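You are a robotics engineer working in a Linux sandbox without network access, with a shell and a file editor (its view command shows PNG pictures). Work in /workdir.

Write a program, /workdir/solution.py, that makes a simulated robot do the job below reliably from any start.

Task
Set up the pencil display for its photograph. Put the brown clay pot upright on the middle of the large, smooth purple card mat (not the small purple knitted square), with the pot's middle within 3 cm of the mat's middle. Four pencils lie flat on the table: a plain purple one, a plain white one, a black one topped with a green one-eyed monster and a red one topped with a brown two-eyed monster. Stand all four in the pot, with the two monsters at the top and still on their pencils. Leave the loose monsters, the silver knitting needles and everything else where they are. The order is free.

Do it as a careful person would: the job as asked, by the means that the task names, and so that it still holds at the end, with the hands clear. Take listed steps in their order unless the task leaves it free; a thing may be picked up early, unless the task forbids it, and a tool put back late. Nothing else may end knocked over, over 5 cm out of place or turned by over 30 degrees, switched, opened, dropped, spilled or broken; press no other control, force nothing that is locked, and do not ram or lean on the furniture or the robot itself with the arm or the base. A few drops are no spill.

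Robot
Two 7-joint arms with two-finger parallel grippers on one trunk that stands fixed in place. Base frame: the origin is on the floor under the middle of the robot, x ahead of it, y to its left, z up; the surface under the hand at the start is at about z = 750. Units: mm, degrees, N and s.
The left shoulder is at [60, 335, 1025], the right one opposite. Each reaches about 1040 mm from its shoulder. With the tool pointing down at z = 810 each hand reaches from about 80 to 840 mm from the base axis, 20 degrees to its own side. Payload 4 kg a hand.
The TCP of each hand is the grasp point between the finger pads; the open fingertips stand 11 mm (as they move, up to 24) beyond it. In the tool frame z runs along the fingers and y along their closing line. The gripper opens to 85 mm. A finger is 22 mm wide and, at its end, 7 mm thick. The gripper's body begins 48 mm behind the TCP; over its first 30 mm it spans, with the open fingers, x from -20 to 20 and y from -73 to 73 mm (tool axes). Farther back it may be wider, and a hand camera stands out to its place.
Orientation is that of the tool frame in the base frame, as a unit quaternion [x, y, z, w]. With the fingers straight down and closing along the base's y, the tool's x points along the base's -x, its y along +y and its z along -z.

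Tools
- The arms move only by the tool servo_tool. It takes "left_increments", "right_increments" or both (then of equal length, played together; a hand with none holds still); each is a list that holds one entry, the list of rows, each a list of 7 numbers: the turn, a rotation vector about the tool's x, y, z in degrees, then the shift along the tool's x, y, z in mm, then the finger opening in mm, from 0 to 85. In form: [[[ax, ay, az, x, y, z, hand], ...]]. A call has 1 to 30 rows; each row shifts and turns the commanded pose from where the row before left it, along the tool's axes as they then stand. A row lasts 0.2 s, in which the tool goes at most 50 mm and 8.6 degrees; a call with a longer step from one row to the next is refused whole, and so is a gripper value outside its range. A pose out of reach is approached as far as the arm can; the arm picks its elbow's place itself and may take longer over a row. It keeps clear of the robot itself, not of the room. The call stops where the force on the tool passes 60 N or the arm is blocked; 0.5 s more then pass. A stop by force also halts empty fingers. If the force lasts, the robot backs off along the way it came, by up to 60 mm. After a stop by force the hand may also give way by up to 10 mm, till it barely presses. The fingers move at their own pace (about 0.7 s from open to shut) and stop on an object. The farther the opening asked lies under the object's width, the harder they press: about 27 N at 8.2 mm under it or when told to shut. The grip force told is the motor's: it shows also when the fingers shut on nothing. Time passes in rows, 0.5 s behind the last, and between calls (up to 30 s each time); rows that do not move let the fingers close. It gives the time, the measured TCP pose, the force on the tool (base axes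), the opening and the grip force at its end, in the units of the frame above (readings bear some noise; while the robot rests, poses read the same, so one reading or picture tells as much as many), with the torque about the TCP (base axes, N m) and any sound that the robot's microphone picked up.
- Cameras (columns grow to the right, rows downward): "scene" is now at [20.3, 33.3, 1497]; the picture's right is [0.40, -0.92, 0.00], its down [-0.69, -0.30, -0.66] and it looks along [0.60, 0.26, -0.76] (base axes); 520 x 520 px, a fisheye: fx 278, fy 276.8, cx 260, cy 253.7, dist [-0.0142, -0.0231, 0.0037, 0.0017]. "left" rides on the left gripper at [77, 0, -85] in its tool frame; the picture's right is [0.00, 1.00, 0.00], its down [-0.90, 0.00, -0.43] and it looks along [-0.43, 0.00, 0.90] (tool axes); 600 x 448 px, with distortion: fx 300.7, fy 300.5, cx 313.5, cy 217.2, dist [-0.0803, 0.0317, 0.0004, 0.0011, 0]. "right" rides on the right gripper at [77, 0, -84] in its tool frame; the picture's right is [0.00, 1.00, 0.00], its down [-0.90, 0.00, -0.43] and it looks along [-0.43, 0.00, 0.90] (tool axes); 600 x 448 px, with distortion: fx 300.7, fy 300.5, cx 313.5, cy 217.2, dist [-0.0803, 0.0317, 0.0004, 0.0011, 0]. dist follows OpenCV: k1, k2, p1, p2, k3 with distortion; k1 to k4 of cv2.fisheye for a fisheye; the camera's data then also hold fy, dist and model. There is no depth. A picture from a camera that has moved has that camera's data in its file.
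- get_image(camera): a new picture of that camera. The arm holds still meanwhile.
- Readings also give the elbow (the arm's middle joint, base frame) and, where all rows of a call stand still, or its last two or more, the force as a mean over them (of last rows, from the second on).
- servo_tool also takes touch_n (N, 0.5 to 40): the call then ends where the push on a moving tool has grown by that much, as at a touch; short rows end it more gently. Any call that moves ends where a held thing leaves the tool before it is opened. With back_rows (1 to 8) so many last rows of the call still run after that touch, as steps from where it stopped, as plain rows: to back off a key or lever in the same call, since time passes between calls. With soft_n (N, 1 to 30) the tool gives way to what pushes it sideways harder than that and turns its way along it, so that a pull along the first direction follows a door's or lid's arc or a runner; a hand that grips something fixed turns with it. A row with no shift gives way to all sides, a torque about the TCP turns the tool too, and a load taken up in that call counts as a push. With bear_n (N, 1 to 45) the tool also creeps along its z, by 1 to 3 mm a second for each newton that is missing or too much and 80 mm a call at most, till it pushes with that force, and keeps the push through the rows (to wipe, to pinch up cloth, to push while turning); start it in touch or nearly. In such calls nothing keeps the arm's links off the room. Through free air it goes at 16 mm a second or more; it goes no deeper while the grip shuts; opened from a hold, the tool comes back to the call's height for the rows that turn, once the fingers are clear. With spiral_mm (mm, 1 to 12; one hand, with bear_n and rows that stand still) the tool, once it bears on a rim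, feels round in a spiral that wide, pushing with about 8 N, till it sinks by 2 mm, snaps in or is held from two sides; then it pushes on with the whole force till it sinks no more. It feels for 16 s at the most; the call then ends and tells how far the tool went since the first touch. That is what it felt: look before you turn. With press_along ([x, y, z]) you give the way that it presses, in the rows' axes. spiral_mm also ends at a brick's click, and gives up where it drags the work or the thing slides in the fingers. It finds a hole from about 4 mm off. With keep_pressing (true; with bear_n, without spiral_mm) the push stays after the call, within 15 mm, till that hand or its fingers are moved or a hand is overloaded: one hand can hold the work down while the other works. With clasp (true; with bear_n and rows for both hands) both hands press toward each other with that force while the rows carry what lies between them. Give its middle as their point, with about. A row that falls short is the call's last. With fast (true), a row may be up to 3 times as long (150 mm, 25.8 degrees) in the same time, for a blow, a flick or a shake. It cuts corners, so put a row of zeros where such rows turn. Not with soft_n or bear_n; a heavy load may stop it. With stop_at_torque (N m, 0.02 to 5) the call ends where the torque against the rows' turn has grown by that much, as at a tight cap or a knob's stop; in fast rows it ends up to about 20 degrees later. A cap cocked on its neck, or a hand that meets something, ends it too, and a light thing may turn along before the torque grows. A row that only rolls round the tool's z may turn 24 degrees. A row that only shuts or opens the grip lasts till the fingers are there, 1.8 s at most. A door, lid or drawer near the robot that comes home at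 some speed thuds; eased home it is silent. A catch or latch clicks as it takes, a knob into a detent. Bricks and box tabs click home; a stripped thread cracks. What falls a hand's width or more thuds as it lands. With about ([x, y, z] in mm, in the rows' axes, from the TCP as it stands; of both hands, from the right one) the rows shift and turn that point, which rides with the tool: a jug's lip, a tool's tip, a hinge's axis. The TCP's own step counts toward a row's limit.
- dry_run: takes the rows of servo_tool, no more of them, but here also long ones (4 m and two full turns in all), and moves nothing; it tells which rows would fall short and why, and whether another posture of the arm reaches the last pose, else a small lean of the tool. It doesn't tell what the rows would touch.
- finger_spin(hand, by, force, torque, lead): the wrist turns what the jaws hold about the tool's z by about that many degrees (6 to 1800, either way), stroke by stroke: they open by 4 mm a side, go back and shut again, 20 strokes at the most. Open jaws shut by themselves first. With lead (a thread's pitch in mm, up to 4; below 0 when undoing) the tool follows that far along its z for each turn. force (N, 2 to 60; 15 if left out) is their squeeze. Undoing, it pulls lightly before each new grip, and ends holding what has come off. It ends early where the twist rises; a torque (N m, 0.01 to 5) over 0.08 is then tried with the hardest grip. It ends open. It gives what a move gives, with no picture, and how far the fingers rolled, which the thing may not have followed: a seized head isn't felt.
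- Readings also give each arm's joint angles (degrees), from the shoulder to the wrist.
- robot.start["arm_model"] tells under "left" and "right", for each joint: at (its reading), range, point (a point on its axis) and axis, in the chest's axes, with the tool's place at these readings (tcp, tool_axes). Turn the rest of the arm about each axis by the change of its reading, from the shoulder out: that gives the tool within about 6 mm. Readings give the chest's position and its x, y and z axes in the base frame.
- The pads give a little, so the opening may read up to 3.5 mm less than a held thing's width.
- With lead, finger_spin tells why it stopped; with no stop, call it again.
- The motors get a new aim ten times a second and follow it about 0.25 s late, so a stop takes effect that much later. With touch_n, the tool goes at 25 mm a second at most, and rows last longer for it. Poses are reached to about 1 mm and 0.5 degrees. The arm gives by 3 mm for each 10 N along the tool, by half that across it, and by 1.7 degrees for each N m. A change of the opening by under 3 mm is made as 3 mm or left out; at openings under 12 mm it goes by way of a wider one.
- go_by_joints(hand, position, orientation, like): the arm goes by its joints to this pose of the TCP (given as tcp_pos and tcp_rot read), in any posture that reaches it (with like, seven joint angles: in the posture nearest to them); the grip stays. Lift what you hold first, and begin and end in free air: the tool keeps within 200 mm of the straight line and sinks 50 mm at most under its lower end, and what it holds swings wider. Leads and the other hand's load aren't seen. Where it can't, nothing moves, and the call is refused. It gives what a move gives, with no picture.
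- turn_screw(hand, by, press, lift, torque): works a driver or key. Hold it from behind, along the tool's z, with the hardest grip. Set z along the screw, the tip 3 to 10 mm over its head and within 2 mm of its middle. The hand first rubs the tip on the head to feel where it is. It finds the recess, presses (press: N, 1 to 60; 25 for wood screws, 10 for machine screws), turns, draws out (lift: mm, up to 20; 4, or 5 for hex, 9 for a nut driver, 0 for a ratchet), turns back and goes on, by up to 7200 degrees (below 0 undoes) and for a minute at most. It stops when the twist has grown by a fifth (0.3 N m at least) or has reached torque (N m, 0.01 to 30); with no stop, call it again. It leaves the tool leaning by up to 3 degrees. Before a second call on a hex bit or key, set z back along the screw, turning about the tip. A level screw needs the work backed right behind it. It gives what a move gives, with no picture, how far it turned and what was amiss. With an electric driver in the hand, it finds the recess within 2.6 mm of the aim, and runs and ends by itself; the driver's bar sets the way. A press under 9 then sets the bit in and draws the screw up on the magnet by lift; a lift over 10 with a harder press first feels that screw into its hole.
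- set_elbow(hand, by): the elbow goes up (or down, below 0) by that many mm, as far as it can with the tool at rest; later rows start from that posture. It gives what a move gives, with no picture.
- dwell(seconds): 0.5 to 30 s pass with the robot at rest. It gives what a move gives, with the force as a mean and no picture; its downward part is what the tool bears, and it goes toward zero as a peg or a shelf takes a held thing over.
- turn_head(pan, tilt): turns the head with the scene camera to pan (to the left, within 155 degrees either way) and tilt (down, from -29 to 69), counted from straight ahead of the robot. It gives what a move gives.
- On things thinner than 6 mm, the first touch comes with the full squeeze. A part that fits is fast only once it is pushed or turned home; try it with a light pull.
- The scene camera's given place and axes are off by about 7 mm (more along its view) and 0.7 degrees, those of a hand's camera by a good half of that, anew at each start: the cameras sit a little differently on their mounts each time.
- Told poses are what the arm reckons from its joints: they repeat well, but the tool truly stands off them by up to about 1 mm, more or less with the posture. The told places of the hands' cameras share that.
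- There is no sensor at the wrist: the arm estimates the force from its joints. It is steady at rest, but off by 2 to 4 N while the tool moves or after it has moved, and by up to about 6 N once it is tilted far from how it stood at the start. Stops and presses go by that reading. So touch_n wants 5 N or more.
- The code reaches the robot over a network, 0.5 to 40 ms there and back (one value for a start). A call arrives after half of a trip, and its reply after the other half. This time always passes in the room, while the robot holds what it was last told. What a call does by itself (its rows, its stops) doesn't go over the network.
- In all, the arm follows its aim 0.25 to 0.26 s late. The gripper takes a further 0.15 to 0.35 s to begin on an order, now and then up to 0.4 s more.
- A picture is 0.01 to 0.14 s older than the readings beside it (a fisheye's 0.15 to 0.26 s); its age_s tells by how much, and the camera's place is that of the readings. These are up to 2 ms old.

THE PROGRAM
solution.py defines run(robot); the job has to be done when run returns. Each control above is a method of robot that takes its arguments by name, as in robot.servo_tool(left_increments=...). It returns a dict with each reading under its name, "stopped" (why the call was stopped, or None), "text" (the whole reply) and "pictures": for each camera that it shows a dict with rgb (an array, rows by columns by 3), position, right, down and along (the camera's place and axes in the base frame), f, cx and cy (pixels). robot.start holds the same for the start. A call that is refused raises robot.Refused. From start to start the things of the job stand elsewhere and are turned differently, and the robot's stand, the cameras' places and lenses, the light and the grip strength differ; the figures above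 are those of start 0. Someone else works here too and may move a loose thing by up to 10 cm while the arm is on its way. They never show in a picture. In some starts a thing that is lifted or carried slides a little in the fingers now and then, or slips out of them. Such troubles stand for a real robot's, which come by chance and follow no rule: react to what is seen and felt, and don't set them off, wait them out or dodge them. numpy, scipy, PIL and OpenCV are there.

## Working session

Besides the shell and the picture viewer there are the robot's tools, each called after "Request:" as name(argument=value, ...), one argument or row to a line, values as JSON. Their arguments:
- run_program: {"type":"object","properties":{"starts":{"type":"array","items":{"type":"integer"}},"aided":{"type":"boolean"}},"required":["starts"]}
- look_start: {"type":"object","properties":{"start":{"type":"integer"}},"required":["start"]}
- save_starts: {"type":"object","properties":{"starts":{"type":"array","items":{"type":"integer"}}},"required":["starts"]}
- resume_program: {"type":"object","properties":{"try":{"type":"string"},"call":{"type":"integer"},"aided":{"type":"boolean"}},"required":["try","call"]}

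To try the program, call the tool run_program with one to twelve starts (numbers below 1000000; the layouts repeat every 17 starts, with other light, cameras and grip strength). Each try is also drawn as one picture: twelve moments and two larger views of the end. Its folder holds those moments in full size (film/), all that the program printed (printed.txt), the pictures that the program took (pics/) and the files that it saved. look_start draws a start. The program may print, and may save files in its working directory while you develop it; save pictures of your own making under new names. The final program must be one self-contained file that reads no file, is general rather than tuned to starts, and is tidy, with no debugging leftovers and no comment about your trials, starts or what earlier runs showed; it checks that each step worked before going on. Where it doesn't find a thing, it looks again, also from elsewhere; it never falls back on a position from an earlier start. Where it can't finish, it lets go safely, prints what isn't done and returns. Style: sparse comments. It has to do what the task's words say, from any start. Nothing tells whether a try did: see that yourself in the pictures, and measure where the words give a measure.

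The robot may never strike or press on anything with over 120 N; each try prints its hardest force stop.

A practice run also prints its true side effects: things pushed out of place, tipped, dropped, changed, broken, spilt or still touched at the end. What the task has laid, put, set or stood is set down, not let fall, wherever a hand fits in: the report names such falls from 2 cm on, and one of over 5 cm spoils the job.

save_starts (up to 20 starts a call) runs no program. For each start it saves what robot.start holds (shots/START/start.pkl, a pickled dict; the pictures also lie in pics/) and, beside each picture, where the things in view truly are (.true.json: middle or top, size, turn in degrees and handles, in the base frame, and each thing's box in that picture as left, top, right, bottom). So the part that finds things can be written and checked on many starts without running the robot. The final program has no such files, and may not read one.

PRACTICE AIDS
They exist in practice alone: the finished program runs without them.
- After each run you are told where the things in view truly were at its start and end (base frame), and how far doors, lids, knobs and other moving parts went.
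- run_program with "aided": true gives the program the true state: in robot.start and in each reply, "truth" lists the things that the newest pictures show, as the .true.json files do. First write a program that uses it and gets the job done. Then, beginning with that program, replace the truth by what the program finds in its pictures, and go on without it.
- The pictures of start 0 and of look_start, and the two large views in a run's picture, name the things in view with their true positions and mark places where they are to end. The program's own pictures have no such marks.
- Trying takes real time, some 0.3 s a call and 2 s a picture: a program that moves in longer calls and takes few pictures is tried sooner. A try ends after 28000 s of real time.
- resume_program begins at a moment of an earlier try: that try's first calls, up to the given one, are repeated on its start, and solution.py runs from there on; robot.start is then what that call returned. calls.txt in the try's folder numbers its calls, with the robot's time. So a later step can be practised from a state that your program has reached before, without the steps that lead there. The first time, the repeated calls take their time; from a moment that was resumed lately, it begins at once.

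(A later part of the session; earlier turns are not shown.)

View /tmp/a.png

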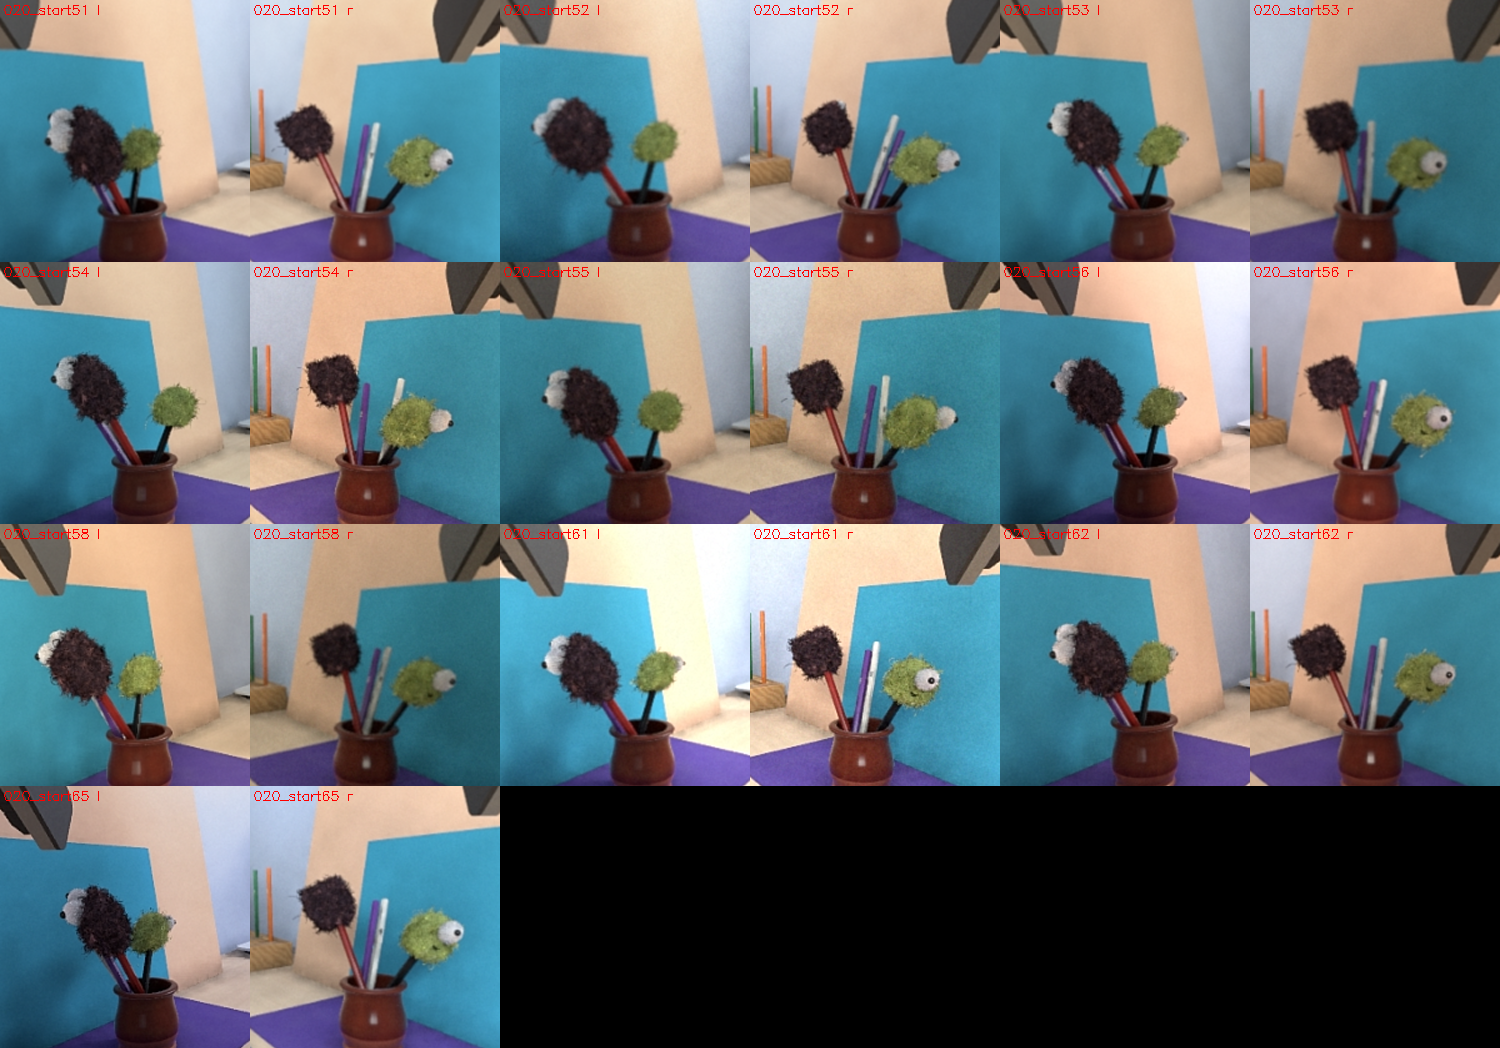

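```bash
cd /workdir && cat build.sh && wc -l src/*.py && cat src/a_geom.py src/b_rig.py
```

```text
#!/bin/bash
# build.sh dev | final | fault "WHICH" "STAGES" SALT
cd /workdir
if [ "$1" = final ]; then cat src/[a-f]_*.py | grep -v '#DBG$' | python -c "import sys,re; print(re.sub(r'\n{4,}','\n\n\n',sys.stdin.read()),end='')" > solution.py
else cat src/[a-f]_*.py src/z_dbg.py > solution.py; fi
if [ "$1" = fault ]; then echo "WHICH='$2'.split(); STAGES='$3'.split(); SALT=${4:-0}" >> solution.py; cat src/z_fault.py >> solution.py; fi
python -m py_compile solution.py && wc -l solution.py
  164 src/a_geom.py
  162 src/b_rig.py
  126 src/c_view.py
  247 src/d_find.py
  194 src/e_plan.py
  405 src/f_job.py
  123 src/x_aided.py
   42 src/z_dbg.py
   23 src/z_fault.py
 1486 total
"""Stand four pencils in the clay pot, on the middle of the purple mat."""
import itertools
from dataclasses import dataclass
from functools import lru_cache

import cv2
import numpy as np
from scipy import ndimage
from scipy.spatial.distance import cdist
from scipy.spatial.transform import Rotation

HANDS = ("left", "right")
SIDE = {"left": 1, "right": -1}
OTHER = {"left": "right", "right": "left"}
TABLE = 750.0
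OPEN = 85.0
CAMERA = np.array([77.0, 0.0, -84.5])
UP = np.array([0.0, 0.0, 1.0])


def unit(v):
    v = np.asarray(v, float)
    return v / (np.linalg.norm(v, axis=-1, keepdims=True) + 1e-12)


def turn(axis, degrees):
    return Rotation.from_euler(axis, degrees, degrees=True).as_matrix()


def bearing(degrees):
    a = np.radians(degrees)
    return np.stack([np.cos(a), np.sin(a), np.zeros_like(a)], -1)


def azimuth(v):
    return np.degrees(np.arctan2(v[..., 1], v[..., 0]))


def wrap(degrees):
    return (degrees + 180) % 360 - 180


def angle_between(frame, other):
    return np.degrees(Rotation.from_matrix(frame.T @ other).magnitude())


def at_height(xy, z):
    return np.array([xy[0], xy[1], z], float)


def tool_frame(heading, lean, camera_up=True):
    """The fingers lean from straight down toward the heading and close level."""
    frame = turn("z", heading) @ turn("y", 180 - lean)
    return frame @ turn("z", 180) if camera_up else frame


def finger_reach(opening):
    """How far the fingertips stand beyond the TCP."""
    return 24.0 - 57.2 + np.sqrt(57.2 ** 2 - (opening / 2 - 5.5) ** 2)


def hand_boxes(opening):
    """Low and high corners of boxes round the hand, in the tool frame, mirrored in y."""
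    w, tip = opening / 2, finger_reach(opening)
    return np.array([
        [[-11, w, tip - 38], [11, w + 9, tip]],
        [[-15, w, tip - 60], [15, w + 22, tip - 34]],
        [[-20, w / 2, -50], [20, w + 40, tip - 48]],
        [[-20, 0, -100], [20, 62 + w / 4, -48]],
        [[-42, 0, -330], [42, 42, -95]],
        [[40, 0, -120], [99, 16, -81]],
        [[-56, 0, -121], [0, 19, -81]],
        [[35, 0, -182], [82, 47, -138]]], float)


def hand_corners(opening):
    corners = np.array([c for box in hand_boxes(opening) for c in itertools.product(*box.T)])
    return np.unique(np.vstack([corners, corners * [1, -1, 1]]), axis=0)


def hand_gap(points, position, frame, opening):
    """Distance from each of the points to the hand."""
    local = (points - position) @ frame
    local[..., 1] = np.abs(local[..., 1])
    return np.min([np.linalg.norm(local - np.clip(local, *box), axis=-1) for box in hand_boxes(opening)], 0)


class Kinematics:
    """One arm's joint chain; angles are in degrees, many postures at a time."""

    def __init__(self, start, hand):
        model = start["arm_model"][hand]
        axes, origin = np.array(start["chest axes"]).T, np.array(start["chest position"])
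        self.rest = np.array(model["at"])
        self.low, self.high = np.array(model["range"]).T
        self.points = np.array(model["point"]) @ axes.T + origin
        self.axes = unit(np.array(model["axis"]) @ axes.T)
        self.skew = np.cross(np.eye(3), self.axes[:, None])
        self.tcp = axes @ model["tcp"] + origin
        self.frame = axes @ np.array(model["tool_axes"]).T

    def forward(self, q):
        angle = np.radians(np.atleast_2d(q) - self.rest)[..., None, None]
        steps = np.eye(3) + np.sin(angle) * self.skew + (1 - np.cos(angle)) * (self.skew @ self.skew)
        rot, shift = np.tile(np.eye(3), (len(steps), 1, 1)), np.zeros((len(steps), 3))
        joints, axes = [], []
        for j in range(7):
            joints.append(rot @ self.points[j] + shift)
            axes.append(rot @ self.axes[j])
            rot = rot @ steps[:, j]
            shift = joints[-1] - rot @ self.points[j]
        return rot @ self.tcp + shift, rot @ self.frame, np.stack(joints, 1), np.stack(axes, 1)

    def inverse(self, position, frame, seeds, rounds=30):
        q = np.array(np.atleast_2d(seeds), float)
        for _ in range(rounds):
            tcp, rot, joints, axes = self.forward(q)
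            twist = Rotation.from_matrix(frame @ rot.transpose(0, 2, 1)).as_rotvec()
            error = np.c_[(position - tcp) / 300, twist]
            jac = np.concatenate([np.cross(axes, tcp[:, None] - joints) / 300, axes], 2)
            gram = jac.transpose(0, 2, 1) @ jac + 5e-4 * np.eye(6)
            step = np.degrees(jac @ np.linalg.solve(gram, error[..., None]))[..., 0]
            step /= np.maximum(1, np.abs(step).max(1, keepdims=True) / 25)
            q = np.clip(q + step, self.low, self.high)
        return q, np.linalg.norm(error, axis=1) < 3e-3

    def steer(self, q, positions):
        """Bends shoulder and elbow so that each posture has the TCP at its position."""
        q, free = q.copy(), [0, 1, 3]
        for _ in range(8):
            tcp, _, joints, axes = self.forward(q)
            jac = np.cross(axes, tcp[:, None] - joints)[:, free]
            gram = jac.transpose(0, 2, 1) @ jac + 2500 * np.eye(3)
            step = np.degrees(jac @ np.linalg.solve(gram, (positions - tcp)[..., None]))[..., 0]
            q[:, free] = np.clip(q[:, free] + np.clip(step, -15, 15), [-170, -120, 8], [170, 120, 140])
        return q

    def strain(self, q):
        """Grows near joint limits, with a stretched arm and with a low or swung-out elbow."""
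        q = np.atleast_2d(q)
        margin = np.minimum(q - self.low, self.high - q)
        elbow = self.forward(q)[2][:, 3]
        return (np.maximum(0, np.array([25, 25, 25, 18, 25, 20, 25]) - margin) ** 2).sum(1) * 0.2 \
            + np.maximum(0, 25 - q[:, 3]) + 0.25 * np.abs(q[:, 2] + 35) + 0.15 * np.maximum(0, np.abs(q[:, 4]) - 80) \
            + 0.3 * np.maximum(0, 1130 - elbow[:, 2]) + 0.3 * np.maximum(0, np.abs(elbow[:, 1]) - 470)

    def postures(self, poses, near=None):
        """Postures for the first pose from which the later ones follow, as (cost, q), best first."""
        seeds = np.array([[0, 45, j3, 90, j5, j6, j7] for j3 in (-55, -35, -10)
                          for j5 in (-110, 0, 110) for j6 in (-50, 50) for j7 in (-110, 0, 110)], float)
        if near is not None:
            seeds = np.vstack([seeds, near])
        first, good = self.inverse(*poses[0], seeds)
        first = first[good & (first[:, 1] > -20) & (np.abs(first[:, 2]) < 100)]
        if not len(first):
            return []
        q, cost = first, self.strain(first)
        for pose in poses[1:]:
            after, good = self.inverse(*pose, q, 12)
            swing = np.maximum(0, np.abs(after - q).max(1) - 40)
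            q, cost = after, np.maximum(cost, self.strain(after) + swing + 1e3 * ~good)
        if near is not None:
            cost = cost + 0.05 * np.abs(first - near).max(1)
        return [(cost[i], first[i]) for i in np.argsort(cost) if cost[i] < 150]


class Trouble(Exception):
    """A step did not work; the job is looked at afresh."""


class Rig:
    """Moves the arms and keeps their latest readings."""

    def __init__(self, robot):
        self.robot = robot
        self.state = dict(robot.start)
        self.arms = {h: Kinematics(robot.start, h) for h in HANDS}
        self.opening = {h: 85.0 for h in HANDS}
        self.load = {h: np.zeros((0, 3)) for h in HANDS}
        self.wall, self.middle = 880.0, 0.0
        self.tall = None

    def call(self, control, **arguments):
        reply = getattr(self.robot, control)(**arguments)
        self.state.update(reply)
        return reply

    def pose(self, hand):
        frame = Rotation.from_quat(self.state[hand + "_tcp_rot"]).as_matrix()
        return np.array(self.state[hand + "_tcp_pos"], float), frame

    def joints(self, hand):
        return np.array(self.state[hand + "_joint angles"], float)

    def width(self, hand):
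        return self.state[hand + "_grip_width"]

    def rows(self, hand, rows, **options):
        rows = [[float(v) for v in row] for row in rows]
        for i in range(0, len(rows), 30):
            reply = self.call("servo_tool", **{hand + "_increments": [rows[i:i + 30]]}, **options)
            if reply["stopped"]:
                log('   stopped:', reply["stopped"][:90]) #DBG
                return reply["stopped"]
        return None

    def glide(self, hand, position, frame=None, pace=25.0, **options):
        """A straight move; gives the reason if it was stopped."""
        here, rot = self.pose(hand)
        twist = Rotation.from_matrix(rot.T @ (rot if frame is None else frame)).as_rotvec(degrees=True)
        count = int(max(1, np.ceil(np.linalg.norm(position - here) / pace),
                        np.ceil(np.linalg.norm(twist) / min(6.0, pace / 3))))
        rows = []
        for _ in range(count):
            rows.append([*twist / count, *(position - here) @ rot / count, self.opening[hand]])
            rot = rot @ Rotation.from_rotvec(twist / count, degrees=True).as_matrix()
        return self.rows(hand, rows, **options)

    def shift(self, hand, by, **options):
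        return self.glide(hand, self.pose(hand)[0] + by, **options)

    def lower(self, hand, height):
        """Goes straight down till something is touched, at most to this height."""
        return self.glide(hand, at_height(self.pose(hand)[0], height), pace=3, touch_n=5)

    def grip(self, hand, opening):
        if opening != self.opening[hand]:
            self.opening[hand] = float(opening)
            self.rows(hand, [[0, 0, 0, 0, 0, 0, opening]] * 3)
        return self.width(hand)

    def outline(self, hand, q):
        """Points on the hand and its load, and along the arm, for each posture."""
        tcp, rot, joints, _ = self.arms[hand].forward(q)
        local = np.vstack([hand_corners(self.width(hand)), self.load[hand]])
        share = np.linspace(0, 1, 6)[:, None, None, None]
        links = share * joints[:, [1, 3, 5]] + (1 - share) * np.stack(
            [joints[:, 3], joints[:, 5], tcp - 90 * rot[:, :, 2]], 1)
        links = links.transpose(1, 0, 2, 3).reshape(len(tcp), -1, 3)
        return tcp[:, None] + local @ rot.transpose(0, 2, 1), links

    def clearance(self, hand, q):
        """Least room, for each posture, to the things on the table, the backdrop and the other arm."""
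        corners, links = self.outline(hand, q)
        points = np.concatenate([corners, links - 50 * UP], 1)
        x, y, z = np.moveaxis(points, -1, 0)
        room = np.minimum(z - TABLE - np.interp(np.abs(y - self.middle), [330, 400], [60, 220]), self.wall - 10 - x)
        room = np.minimum(room, np.hypot(x, y) - 90)
        if self.tall is not None:
            beside = np.linalg.norm(points[..., :2] - self.tall, axis=-1) - 115
            room = np.minimum(room, np.maximum(beside, z - TABLE - 200))
        return np.minimum(room.min(1), self.arm_gap(hand, corners, links))

    def arm_gap(self, hand, corners, links):
        far_corners, far_links = self.outline(OTHER[hand], self.joints(OTHER[hand]))
        return np.min([cdist(mine.reshape(-1, 3), theirs).reshape(len(mine), -1).min(1) - radius - far_radius - 40
                       for mine, radius in ((corners, 0), (links, 50))
                       for theirs, far_radius in ((far_corners[0], 0), (far_links[0], 50))], 0)

    def routes(self, hand, start, goal):
        """Yields lists of postures that lead from start to goal in free air."""
        arm = self.arms[hand]
        ends = arm.forward([start, goal])[0]
        count = int(max(np.abs(goal - start).max() / 5, np.linalg.norm(ends[1] - ends[0]) / 20)) + 3
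        share = np.linspace(0, 1, count)[:, None]
        arch = np.minimum(1, 4 * np.minimum(share, 1 - share))
        for bulge in ([0, 0, 0], [0, 0, 40], [-50, 30, 40], [0, 60, 40], [0, 0, 100], [-90, 60, 100],
                      [60, 0, 100], [-60, 120, 160]):
            line = ends[0] + share * (ends[1] - ends[0]) + arch * bulge * [1, SIDE[hand], 1]
            path = start + share * (goal - start)
            path[1:-1] = arm.steer(path[1:-1], line[1:-1])
            room = self.clearance(hand, path)
            if (room < np.minimum(0, np.minimum(room[0] + 150 * share, room[-1] + 150 * (1 - share)))[:, 0] - 8).any():
                continue
            tcp, stops = arm.forward(path)[0], [0]
            while stops[-1] < count - 1:
                i = stops[-1]
                for j in range(count - 1, i, -1):
                    direct = np.linspace(path[i], path[j], j - i + 1)
                    stray = np.linalg.norm(arm.forward(direct)[0] - tcp[i:j + 1], axis=1)
                    if (stray < np.clip(room[i:j + 1], 12, 45)).all():
                        break
                stops.append(j)
            yield list(path[stops[1:]])

    def follow(self, hand, route, pose):
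        for q in route:
            tcp, rot = pose if q is route[-1] else (v[0] for v in self.arms[hand].forward(q)[:2])
            reply = self.call("go_by_joints", hand=hand, position=[float(v) for v in tcp],
                              orientation=Rotation.from_matrix(rot).as_quat().tolist(), like=q.tolist())
            if reply["stopped"]:
                raise Trouble(f"the {hand} arm was stopped: {reply['stopped']}")

    def try_travel(self, hand, poses):
        position, frame = self.pose(hand)
        distance, angle = np.linalg.norm(position - poses[0][0]), angle_between(frame, poses[0][1])
        if distance < 30 and angle < 12:
            return distance < 4 and angle < 1.5 or not self.glide(hand, *poses[0])
        tried = []
        for _, goal in self.arms[hand].postures(poses, self.joints(hand)):
            if len(tried) == 3 or any(np.abs(goal - q).max() < 20 for q in tried):
                continue
            tried.append(goal)
            far = self.arm_gap(hand, *self.outline(hand, goal))[0]
            if far < -10:
                log('   goal near other arm', far) #DBG
                continue
            for route in itertools.islice(self.routes(hand, self.joints(hand), goal), 3):
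                try:
                    self.follow(hand, route, poses[0])
                    log('   t%.0f'%self.state['time'], hand, 'travel', np.round(poses[0][0]), len(route), np.round(self.joints(hand)), 'dq%.0f far%.0f'%(np.abs(self.joints(hand)-goal).max(),far)) #DBG
                    return True
                except self.robot.Refused as refusal:
                    log('   REFUSED', refusal, np.round(route), far) #DBG
                    break
        return False

    def park(self, hand):
        pose = np.array([430, SIDE[hand] * 340, 1090.0]), tool_frame(0, 0)
        return np.linalg.norm(self.pose(hand)[0] - pose[0]) > 10 and self.try_travel(hand, [pose])

    def travel(self, hand, *poses):
        """Goes by joints to the first pose, in a posture from which the later ones can be reached."""
        if not (self.try_travel(hand, poses)
                or not len(self.load[OTHER[hand]]) and self.park(OTHER[hand]) and self.try_travel(hand, poses)):
            raise Trouble(f"the {hand} arm finds no free way")
```

```bash
cd /workdir && cat src/c_view.py src/d_find.py
```

```text
def ramp(value, zero, one):
    return np.clip((value - zero) / (one - zero), 0, 1)


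def band(value, *corners):
    return ramp(value, *corners[:2]) * ramp(value, corners[3], corners[2])


def grid(*axes):
    return np.stack(np.meshgrid(*axes, indexing="ij"), -1).reshape(-1, len(axes))


def search(score, best, *stages):
    """Ever finer grid searches round the best point; a stage gives (span, step) for each number."""
    for stage in stages:
        trials = best + grid(*[np.arange(-span, span + 1e-6, step) for span, step in stage])
        scores = np.concatenate([score(trials[i:i + 4000]) for i in range(0, len(trials), 4000)])
        best = trials[np.argmax(scores)]
    return best, scores.max()


def colour_masks(rgb, tint):
    """For each stuff, how much each pixel looks like it; red and blue are log ratios to green."""
    logs = np.log(rgb + 6)
    red, blue = logs[..., 0] - logs[..., 1] - tint[0], logs[..., 2] - logs[..., 1] - tint[1]
    light, least = logs.max(-1), rgb.min(-1)
    violet = ramp(blue, 0.25, 0.45)
    wood = band(red, -0.05, 0.02, 0.22, 0.3) * band(blue, -0.36, -0.27, -0.07, -0.03) * ramp(light, 4.2, 4.6)
    glare = ramp(light, 5.5, 5.54) * ramp(least, 170, 190)
    mat = violet * band(red, 0, 0.1, 0.28, 0.35)
    plain = ramp(red, -0.4, -0.12) * ramp(light, 4.3, 4.8) * ramp(red + blue, 0.35, 0.15)
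    neutral, ivory = (cv2.morphologyEx(plain * band(blue - red, *hues), cv2.MORPH_OPEN, np.ones((3, 3)))
                      for hues in ((-0.32, 0.02, 0.1, 0.3), (-0.31, -0.19, -0.03, 0.12)))
    pale = 2.5 * (np.log(least + 6) - 0.25 * np.log(262 - least))
    bare = np.maximum(np.maximum(wood, glare), mat)
    clay = band(red, 0.3, 0.45, 0.95, 1.2) * band(blue, -0.7, -0.5, 0, 0.1) * ramp(light, 5.35, 5.1)
    backing = np.maximum(np.maximum(bare, violet), ramp(red, -0.1, -0.5))
    return {
        "light": light, "mat": mat, "bare": bare, "clay": clay, "pot": 0.4 * clay - 0.6 * backing,
        "white": 1.5 * neutral, "ivory": 1.3 * ivory, "cool": 5 * neutral, "pale": pale, "shade": -0.7 * pale,
        "purple": ramp(red + blue, 0.1, 0.55) * ramp(blue, 0.1, 0.25) * ramp(red, -0.35, -0.1)
        + violet * ramp(red, 0.22, 0.36),
        "lilac": 2 * violet * np.maximum(logs[..., 0] - 3.3, 0),
        "red": 1.3 * ramp(red, 0.25, 0.8) * band(blue, -0.35, -0.2, 0.2, 0.35) * ramp(light, 3.7, 4.2),
        "black": 1.3 * ramp(light, 4.9, 4.1) * band(red, -0.9, -0.6, 0.2, 0.4) * band(blue, -0.4, -0.25, 0.25, 0.4),
        "green": band(red, -0.35, -0.22, 0.02, 0.1) * ramp(blue, -0.25, -0.38),
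        "brown": band(red, 0.08, 0.18, 0.5, 0.65) * band(blue, -0.1, 0, 0.28, 0.4) * ramp(light, 4.9, 4.5)}


def colour_cast(views):
    """How far the table's hue in these views is from that of pale wood."""
    rgb = np.vstack([cv2.blur(view.picture["rgb"], (5, 5)).reshape(-1, 3) for view in views]).astype(float)
    logs = np.log(rgb[(rgb.max(1) < 235) & (rgb.min(1) > 100)] + 6)
    cast = logs[:, [0, 2]] - logs[:, [1]] - [0.12, -0.15]
    cast = cast[(np.abs(cast) < 0.13).all(1)]
    return np.median(cast, 0).astype(np.float32) if len(cast) > 2000 else np.zeros(2, np.float32)


class View:
    """A hand camera's picture, with the pose and opening of the hand that took it."""

    def __init__(self, picture, tcp, frame, opening, offset=(0, 0, 0), tint=(0, 0), aim=(0, 0, 0)):
        self.picture, self.tcp, self.frame, self.tint = picture, tcp, frame, tint
        swivel = Rotation.from_rotvec(frame @ aim)
        self.eye = tcp + swivel.apply(picture["position"] + frame @ offset - tcp)
        self.axes = swivel.apply([picture["right"], picture["down"], picture["along"]])
        self.seen = np.ones(picture["rgb"].shape[:2], np.float32)
        self.hide(tcp, frame, hand_boxes(opening)[:4])

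    @lru_cache(maxsize=4)
    def masks(self):
        rgb = cv2.GaussianBlur(self.picture["rgb"].astype(np.float32), (0, 0), 0.7)
        return {"seen": self.seen, **colour_masks(rgb, self.tint)}

    def project(self, points):
        x, y, z = np.moveaxis((points - self.eye) @ self.axes.T, -1, 0)
        x, y = x / np.maximum(z, 1), y / np.maximum(z, 1)
        r2 = np.minimum(x * x + y * y, 3)
        k1, k2, p1, p2, k3 = self.picture["dist"]
        gain = 1 + r2 * (k1 + r2 * (k2 + r2 * k3))
        u = x * gain + 2 * p1 * x * y + p2 * (r2 + 2 * x * x)
        v = y * gain + 2 * p2 * x * y + p1 * (r2 + 2 * y * y)
        pixels = np.stack([self.picture["f"] * u + self.picture["cx"], self.picture["fy"] * v + self.picture["cy"]], -1)
        return np.clip(pixels, -9999, 9999).astype(np.float32)

    def sample(self, name, points):
        """A mask's values where the points appear; zero outside the picture."""
        pixels = self.project(points).reshape(-1, 2)
        padded = np.pad(pixels, ((0, -len(pixels) % 1024), (0, 0))).reshape(-1, 1024, 2)
        values = cv2.remap(self.masks()[name], padded, None, cv2.INTER_LINEAR)
        return values.ravel()[:len(pixels)].reshape(points.shape[:-1])

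    def hide(self, origin, frame, boxes):
        """Marks what the boxes, mirrored in y, cover as not seen."""
        for box, mirror in itertools.product(boxes, (1, -1)):
            corners = origin + grid(*box.T) * [1, mirror, 1] @ frame.T
            if ((corners - self.eye) @ self.axes[2] > 5).all():
                cv2.fillConvexPoly(self.seen, cv2.convexHull(self.project(corners).round().astype(np.int32)), 0)


def mount_error(views):
    """How far the camera sits from its told place (tool frame), from where it sees the open pads' edges."""
    edges = np.array([[[7, 0, 0], [-7, 0, 0]], [[-11, 0, -33], [-11, 0, -6]],
                      [[11, 1, -3.2], [11, 5, -3.2]], [[-11, 0.3, -36.5], [-11, 1.7, -36.5]]])
    points = np.linspace(edges[:, 0], edges[:, 1], 8).reshape(-1, 3) + [0, OPEN / 2, finger_reach(OPEN)]
    outward = np.tile(unit([[0, -1, 1], [-1, -1, 0], [1, 0, 1], [-1, 0, -1]]), (8, 1))
    points, outward = (np.vstack([v, v * [1, -1, 1]]) for v in (points, outward))

    def contrast(offsets, reach):
        total = 0
        for view in views:
            light, dark = (np.exp(view.sample("light", view.tcp + (points + side * outward - offsets[:, None])
                                              @ view.frame.T)) for side in (reach, -reach))
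            total = total + np.tanh((light - dark) / 120).mean(1)
        return total

    rough, _ = search(lambda offsets: contrast(offsets, 1.0), np.zeros(3), [(12, 1.0)] * 3)
    return search(lambda offsets: contrast(offsets, 0.5), rough, [(1.5, 0.25)] * 3)[0]


def aim_error(view, seen, known):
    """The turn of the camera about the TCP (tool frame) that puts a point where it is known to be."""
    seen = view.eye + unit(seen - view.eye) * np.linalg.norm(known - view.eye)
    return np.cross(unit(seen - view.tcp), unit(known - view.tcp)) @ view.frame


POT_HEIGHT, POT_WIDTH, POT_FLOOR, POT_MOUTH = 65.0, 65.0, 5.0, 23.0
POT_RINGS = ((1, 28.5), (25, 32.0), (64, 31.5))
POT_BOXES = np.array([[[-28, 0, 0], [28, 14, 66]], [[-14, 0, 0], [14, 28, 66]]])
MAT_SIZE = (160.0, 290.0)
MONSTER, MONSTER_RADIUS = 32.0, 25.0
RELEASE = 26.0
NEAR_EDGE = 220.0


@dataclass(frozen=True)
class Pencil:
    """Lengths count from the point; a lying pencil rises toward its monster."""
    colour: str
    cone: float
    shaft: float
    grip: float
    hand: str
    azimuth: float
    monster: str = ""
    rise: float = 0.0

    @property
    def lying_masks(self):
        return {"white": [["cool", "pale"]], "purple": [["purple"], ["lilac"]]}.get(self.colour, [[self.colour]])

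    @property
    def held_masks(self):
        return [["white"], ["ivory"], ["pale"], ["shade"]] if self.colour == "white" else [[self.colour]]


PENCILS = (Pencil("white", 11, 160, 100, "right", 10), Pencil("purple", 11, 150, 95, "left", 10),
           Pencil("black", 18, 96, 88, "left", -65, "green", 8), Pencil("red", 18, 121, 104, "right", 80, "brown", 6))


def ring(radius, height, count=24):
    return radius * bearing(np.arange(count) * 360 / count) + height * UP


def table_grid(middle, span, step):
    steps = np.arange(-span, span + 1, step)
    return at_height(middle, TABLE) + grid(steps, steps, [0])


def find_mat(view):
    """The mat's middle, if the view shows a purple rectangle of its size."""
    points = table_grid(view.eye + [200, 0, 0], 500, 3)
    side = round(len(points) ** 0.5)
    purple = ndimage.binary_opening((view.sample("mat", points) > 0.5).reshape(side, side), iterations=2)
    labels, count = ndimage.label(ndimage.binary_closing(purple, iterations=4))
    for label in range(1, count + 1):
        patch = points[labels.ravel() == label, :2].astype(np.float32)
        middle, size, _ = cv2.minAreaRect(patch)
        if (np.abs(np.sort(size) - MAT_SIZE) < 22).all() and len(patch) * 9 > 0.5 * np.prod(MAT_SIZE):
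            return at_height(middle, TABLE)
    return None


def pot_outline(view, foot):
    """Points on the outline of a pot standing there, from its foot, and their outward directions."""
    body = np.vstack([ring(radius, height, 48) for height, radius in POT_RINGS])
    points = body[cv2.convexHull(view.project(foot + body), returnPoints=False)[:, 0]]
    rays, spokes = unit(foot + points - view.eye), points - points.mean(0)
    return points, unit(spokes - rays * (spokes * rays).sum(1, keepdims=True))


def clay_share(view, feet):
    body = np.vstack([ring(24, 60, 8), ring(12, 35, 4), ring(20, 45, 6)])
    return view.sample("clay", feet[:, None] + body).mean(1)


def fit_pot(view, foot, sink=0):
    """The foot of the upright pot whose outline fits best near here, up to sink higher or lower, or None."""
    def contrast(feet, points, outward):
        inside, outside = feet[:, None] + points - outward, feet[:, None] + points + outward
        seen = view.sample("seen", outside)
        edge = seen * (view.sample("pot", inside) - view.sample("pot", outside))
        return edge.sum(1) / np.maximum(seen.sum(1), 24)

    for reach, stage in ((4.0, [(30, 3), (30, 3), (sink, 5)]), (2.0, [(4, 0.5), (4, 0.5), (min(sink, 5), 1)])):
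        points, outward = pot_outline(view, foot)
        foot, score = search(lambda feet: contrast(feet, points, reach * outward), foot, stage)
    fit_pot.last = (round(float(score), 2), round(float(clay_share(view, foot[None])[0]), 2)) #DBG
    return foot if score > 0.36 and clay_share(view, foot[None])[0] > 0.5 else None


def find_pot(view, middle, span):
    spots = table_grid(middle, span, 8)
    fill = clay_share(view, spots)
    for _ in range(3):
        spot = spots[np.argmax(fill)]
        fill[np.linalg.norm(spots - spot, axis=1) < 60] = -1
        foot = fit_pot(view, spot)
        if foot is not None:
            return foot
    return None


def cross_bearings(sightings):
    """The place on the table that agrees best with (view, place) pairs; bearings count more than ranges."""
    rays = [unit((place - view.eye)[:2]) for view, place in sightings]
    weights = [np.eye(2) - 0.9 * np.outer(ray, ray) for ray in rays]
    total = sum(weight @ place[:2] for weight, (_, place) in zip(weights, sightings))
    return at_height(np.linalg.solve(sum(weights), total), TABLE)


def ridge(view, masks, points, axes):
    """How clearly a pencil-wide stripe runs through the points, from -1 to 1, in all masks of any group."""
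    across = unit(np.cross(axes, points - view.eye))
    flank = np.maximum(5.5, 3.5 + np.linalg.norm(points - view.eye, axis=-1, keepdims=True) / 150)

    def stripe(mask):
        far, left, right, beyond = (view.sample(mask, points + side * across) for side in (-flank, -1.8, 1.8, flank))
        return (left + right) / 2 - np.maximum(far, beyond)

    return np.clip(np.max([np.min([stripe(mask) for mask in group], 0) for group in masks], 0), -1, 1)


def monster_share(view, pencil, tips, axes):
    """How much monster shows round the pencils' tops."""
    spots = np.vstack([np.zeros(3), 13 * view.axes[:2], -13 * view.axes[:2]])
    return view.sample(pencil.monster, (tips + (pencil.shaft + MONSTER) * axes)[:, None] + spots).mean(1)


def pencil_fit(view, pencil, masks, tips, axes, begin=0):
    """For each guess: a score to climb, the stripe's mean clearness and how much of the shaft is seen."""
    along = np.linspace(max(begin, pencil.cone) + 1, pencil.shaft - 1, 22)
    beyond = [pencil.cone - 4, -6] if pencil.monster else [pencil.shaft + 3, pencil.shaft + 8, pencil.shaft + 14, 0, -6]
    beyond = [place for place in beyond if place > begin or not begin]
    points = tips[:, None] + np.r_[along, beyond][:, None] * axes[:, None]
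    seen = view.sample("seen", points)
    stripe = ridge(view, masks, points, axes[:, None]) * seen
    stripe, extra, seen = stripe[:, :22].sum(1), np.maximum(stripe[:, 22:], 0).sum(1), seen[:, :22].sum(1)
    score = (stripe - 0.25 * seen - extra) / 22
    if pencil.monster:
        score = score + 0.3 * monster_share(view, pencil, tips, axes)
    return score, stripe / np.maximum(seen, 1), seen / 22


def point_darkness(view, tip, axis):
    """How clearly a thin dark point shows at this end of a pencil."""
    across = unit(np.cross(axis, tip - view.eye))
    light = view.sample("light", tip + np.arange(0, 7.0)[:, None, None] * axis + np.arange(-5, 5.1, 0.5)[:, None] * across)
    return (np.minimum(light[:, :-12], light[:, 12:]) - light[:, 6:-6]).mean(0).max()


def fit_lying(view, pencil, point, heading, at, slide, least=0.42):
    """The best pencil lying near this point, which is about `at` from its tip: (score, tip, axis), or None."""
    masks, rise = pencil.lying_masks, np.radians(pencil.rise)

    def lines(trials):
        axes = bearing(heading + trials[:, 2]) * np.cos(rise) + np.sin(rise) * UP
        tips = point + trials[:, [1]] * bearing(heading + 90) - (at + trials[:, [0]]) * axes
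        tips[:, 2] = TABLE + 3.8 - 18 * rise
        return tips, axes

    best, score = search(lambda trials: pencil_fit(view, pencil, masks, *lines(trials))[0], np.zeros(3),
                         [(slide, 6), (8, 2), (6, 2)], [(min(slide, 6), 1), (2, 0.5), (2, 0.5)])
    tips, axes = lines(best[None])
    _, clear, seen = pencil_fit(view, pencil, masks, tips, axes)
    fit_lying.last.append((round(float(score),2), round(float(clear[0]),2), round(float(seen[0]),2))) #DBG
    topped = not pencil.monster or monster_share(view, pencil, tips, axes)[0] > 0.3
    return (score, tips[0], axes[0]) if clear[0] > least and seen[0] > 0.4 and topped else None


fit_lying.last = [] #DBG


def find_lying(view, pencil, spots):
    """Tip and axis of the pencil if it lies across any of these spots of the table, or None."""
    masks = pencil.lying_masks
    spots = spots + (3.8 + pencil.rise * 0.7) * UP
    spots = spots[view.sample("seen", spots) * view.sample(pencil.colour, spots) > 0.3]
    if not len(spots):
        return None
    spots = spots[np.argsort(-ridge(view, masks, spots[:, None], bearing(np.arange(0, 180, 45))).max(1))[:500]]
    headings = np.arange(0, 180, 4)
    axes = bearing(headings)[:, None]
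    points = spots[:, None, None] + np.linspace(-35, 35, 8)[:, None] * axes
    strength = (ridge(view, masks, points, axes) * view.sample("seen", points)).mean(-1)
    found = []
    for _ in range(3):
        spot, way = np.unravel_index(np.argmax(strength), strength.shape)
        if strength[spot, way] < 0.25:
            break
        strength[np.linalg.norm(spots - spots[spot], axis=1) < 70] = -1
        for flip in (0, 180):
            fit = fit_lying(view, pencil, spots[spot], headings[way] + flip, pencil.shaft / 2, 66)
            if fit:
                found.append((fit[0] + (0 if pencil.monster else point_darkness(view, *fit[1:]) / 2), *fit[1:]))
    best = max(found, key=lambda fit: fit[0], default=[0])
    find_lying.last = best[0] #DBG
    return best[1:] if best[0] > 0.3 else None


def find_held(view, pencil, tcp, frame, known):
    """Tip and axis, in the tool frame, of the pencil between the pads, or None; known is how it was last."""
    pinch = known[0] - known[1] * known[0][0] / known[1][0]
    pinch[2] = np.clip(pinch[2], 8, 22)
    reach = (pinch - known[0]) @ known[1]

    def lines(trials):
        axes = Rotation.from_rotvec(trials[:, [0]] * [0, 1, 0], degrees=True).apply(known[1])
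        return pinch + trials[:, [1]] * np.cross(axes, [0, 1, 0]) - (reach + trials[:, [2]]) * axes, axes

    def fit(trials):
        tips, axes = lines(trials)
        return pencil_fit(view, pencil, pencil.held_masks, tcp + tips @ frame.T, axes @ frame.T)

    best, score = search(lambda trials: fit(trials)[0] - np.abs(trials) @ [3e-4, 2e-3, 1e-3], np.zeros(3),
                     [(99, 3), (24, 3), (72, 12)], [(3, 1), (3, 1), (12, 4)], [(1, 0.5), (1, 0.5), (4, 1)])
    _, clear, seen = fit(best[None])
    best[2] *= abs(best[2]) > 8
    find_held.last = (best, round(float(score), 2), round(float(clear[0]), 2), round(float(seen[0]), 2)) #DBG
    tips, axes = lines(best[None])
    topped = pencil.monster and monster_share(view, pencil, tcp + tips @ frame.T, axes @ frame.T)[0] > 0.5
    return (tips[0], axes[0]) if clear[0] > (0.2 if topped else 0.5) and seen[0] > 0.2 else None


def find_standing(views, pencil, pot, known):
    """Tip and axis of the pencil if it stands in the pot, or None; known is its axis as it was last."""
    def lines(trials):
        feet, mouths = (pot + np.c_[trials[:, i:i + 2], np.full(len(trials), height)]
                        for i, height in ((0, POT_FLOOR), (2, POT_HEIGHT)))
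        axes = unit(mouths - feet)
        return feet + trials[:, [4]] * axes, axes

    def fit(trials):
        return np.array([pencil_fit(view, pencil, [[pencil.colour]], *lines(trials), begin=72) for view in views])

    def score(trials):
        inside = np.maximum(np.hypot(*trials[:, :2].T), np.hypot(*trials[:, 2:4].T)) < POT_MOUTH
        scores = np.full(len(trials), -9.0)
        if inside.any():
            scores[inside] = fit(trials[inside])[:, 0].mean(0) - 3e-3 * np.abs(trials[inside, 4]) \
                + 0.15 * (lines(trials[inside])[1] @ known - 1)
        return scores

    best, quality = search(score, np.zeros(5), [(20, 5)] * 2 + [(21, 3)] * 2 + [(0, 1)],
                     [(3, 1.5)] * 2 + [(2, 1)] * 2 + [(12, 4)])
    tips, axes = lines(best[None])
    clear = fit(best[None])[:, 1, 0]
    share = np.array([monster_share(view, pencil, tips, axes)[0] if pencil.monster else 0 for view in views])
    find_standing.last = (best, round(float(quality), 2), (clear * 100).round(), (share * 100).round()) #DBG
    stands = share.max() > 0.6 and quality > 0.35 if pencil.monster else clear.max() > 0.4
    return (tips[0], axes[0]) if stands else None
```

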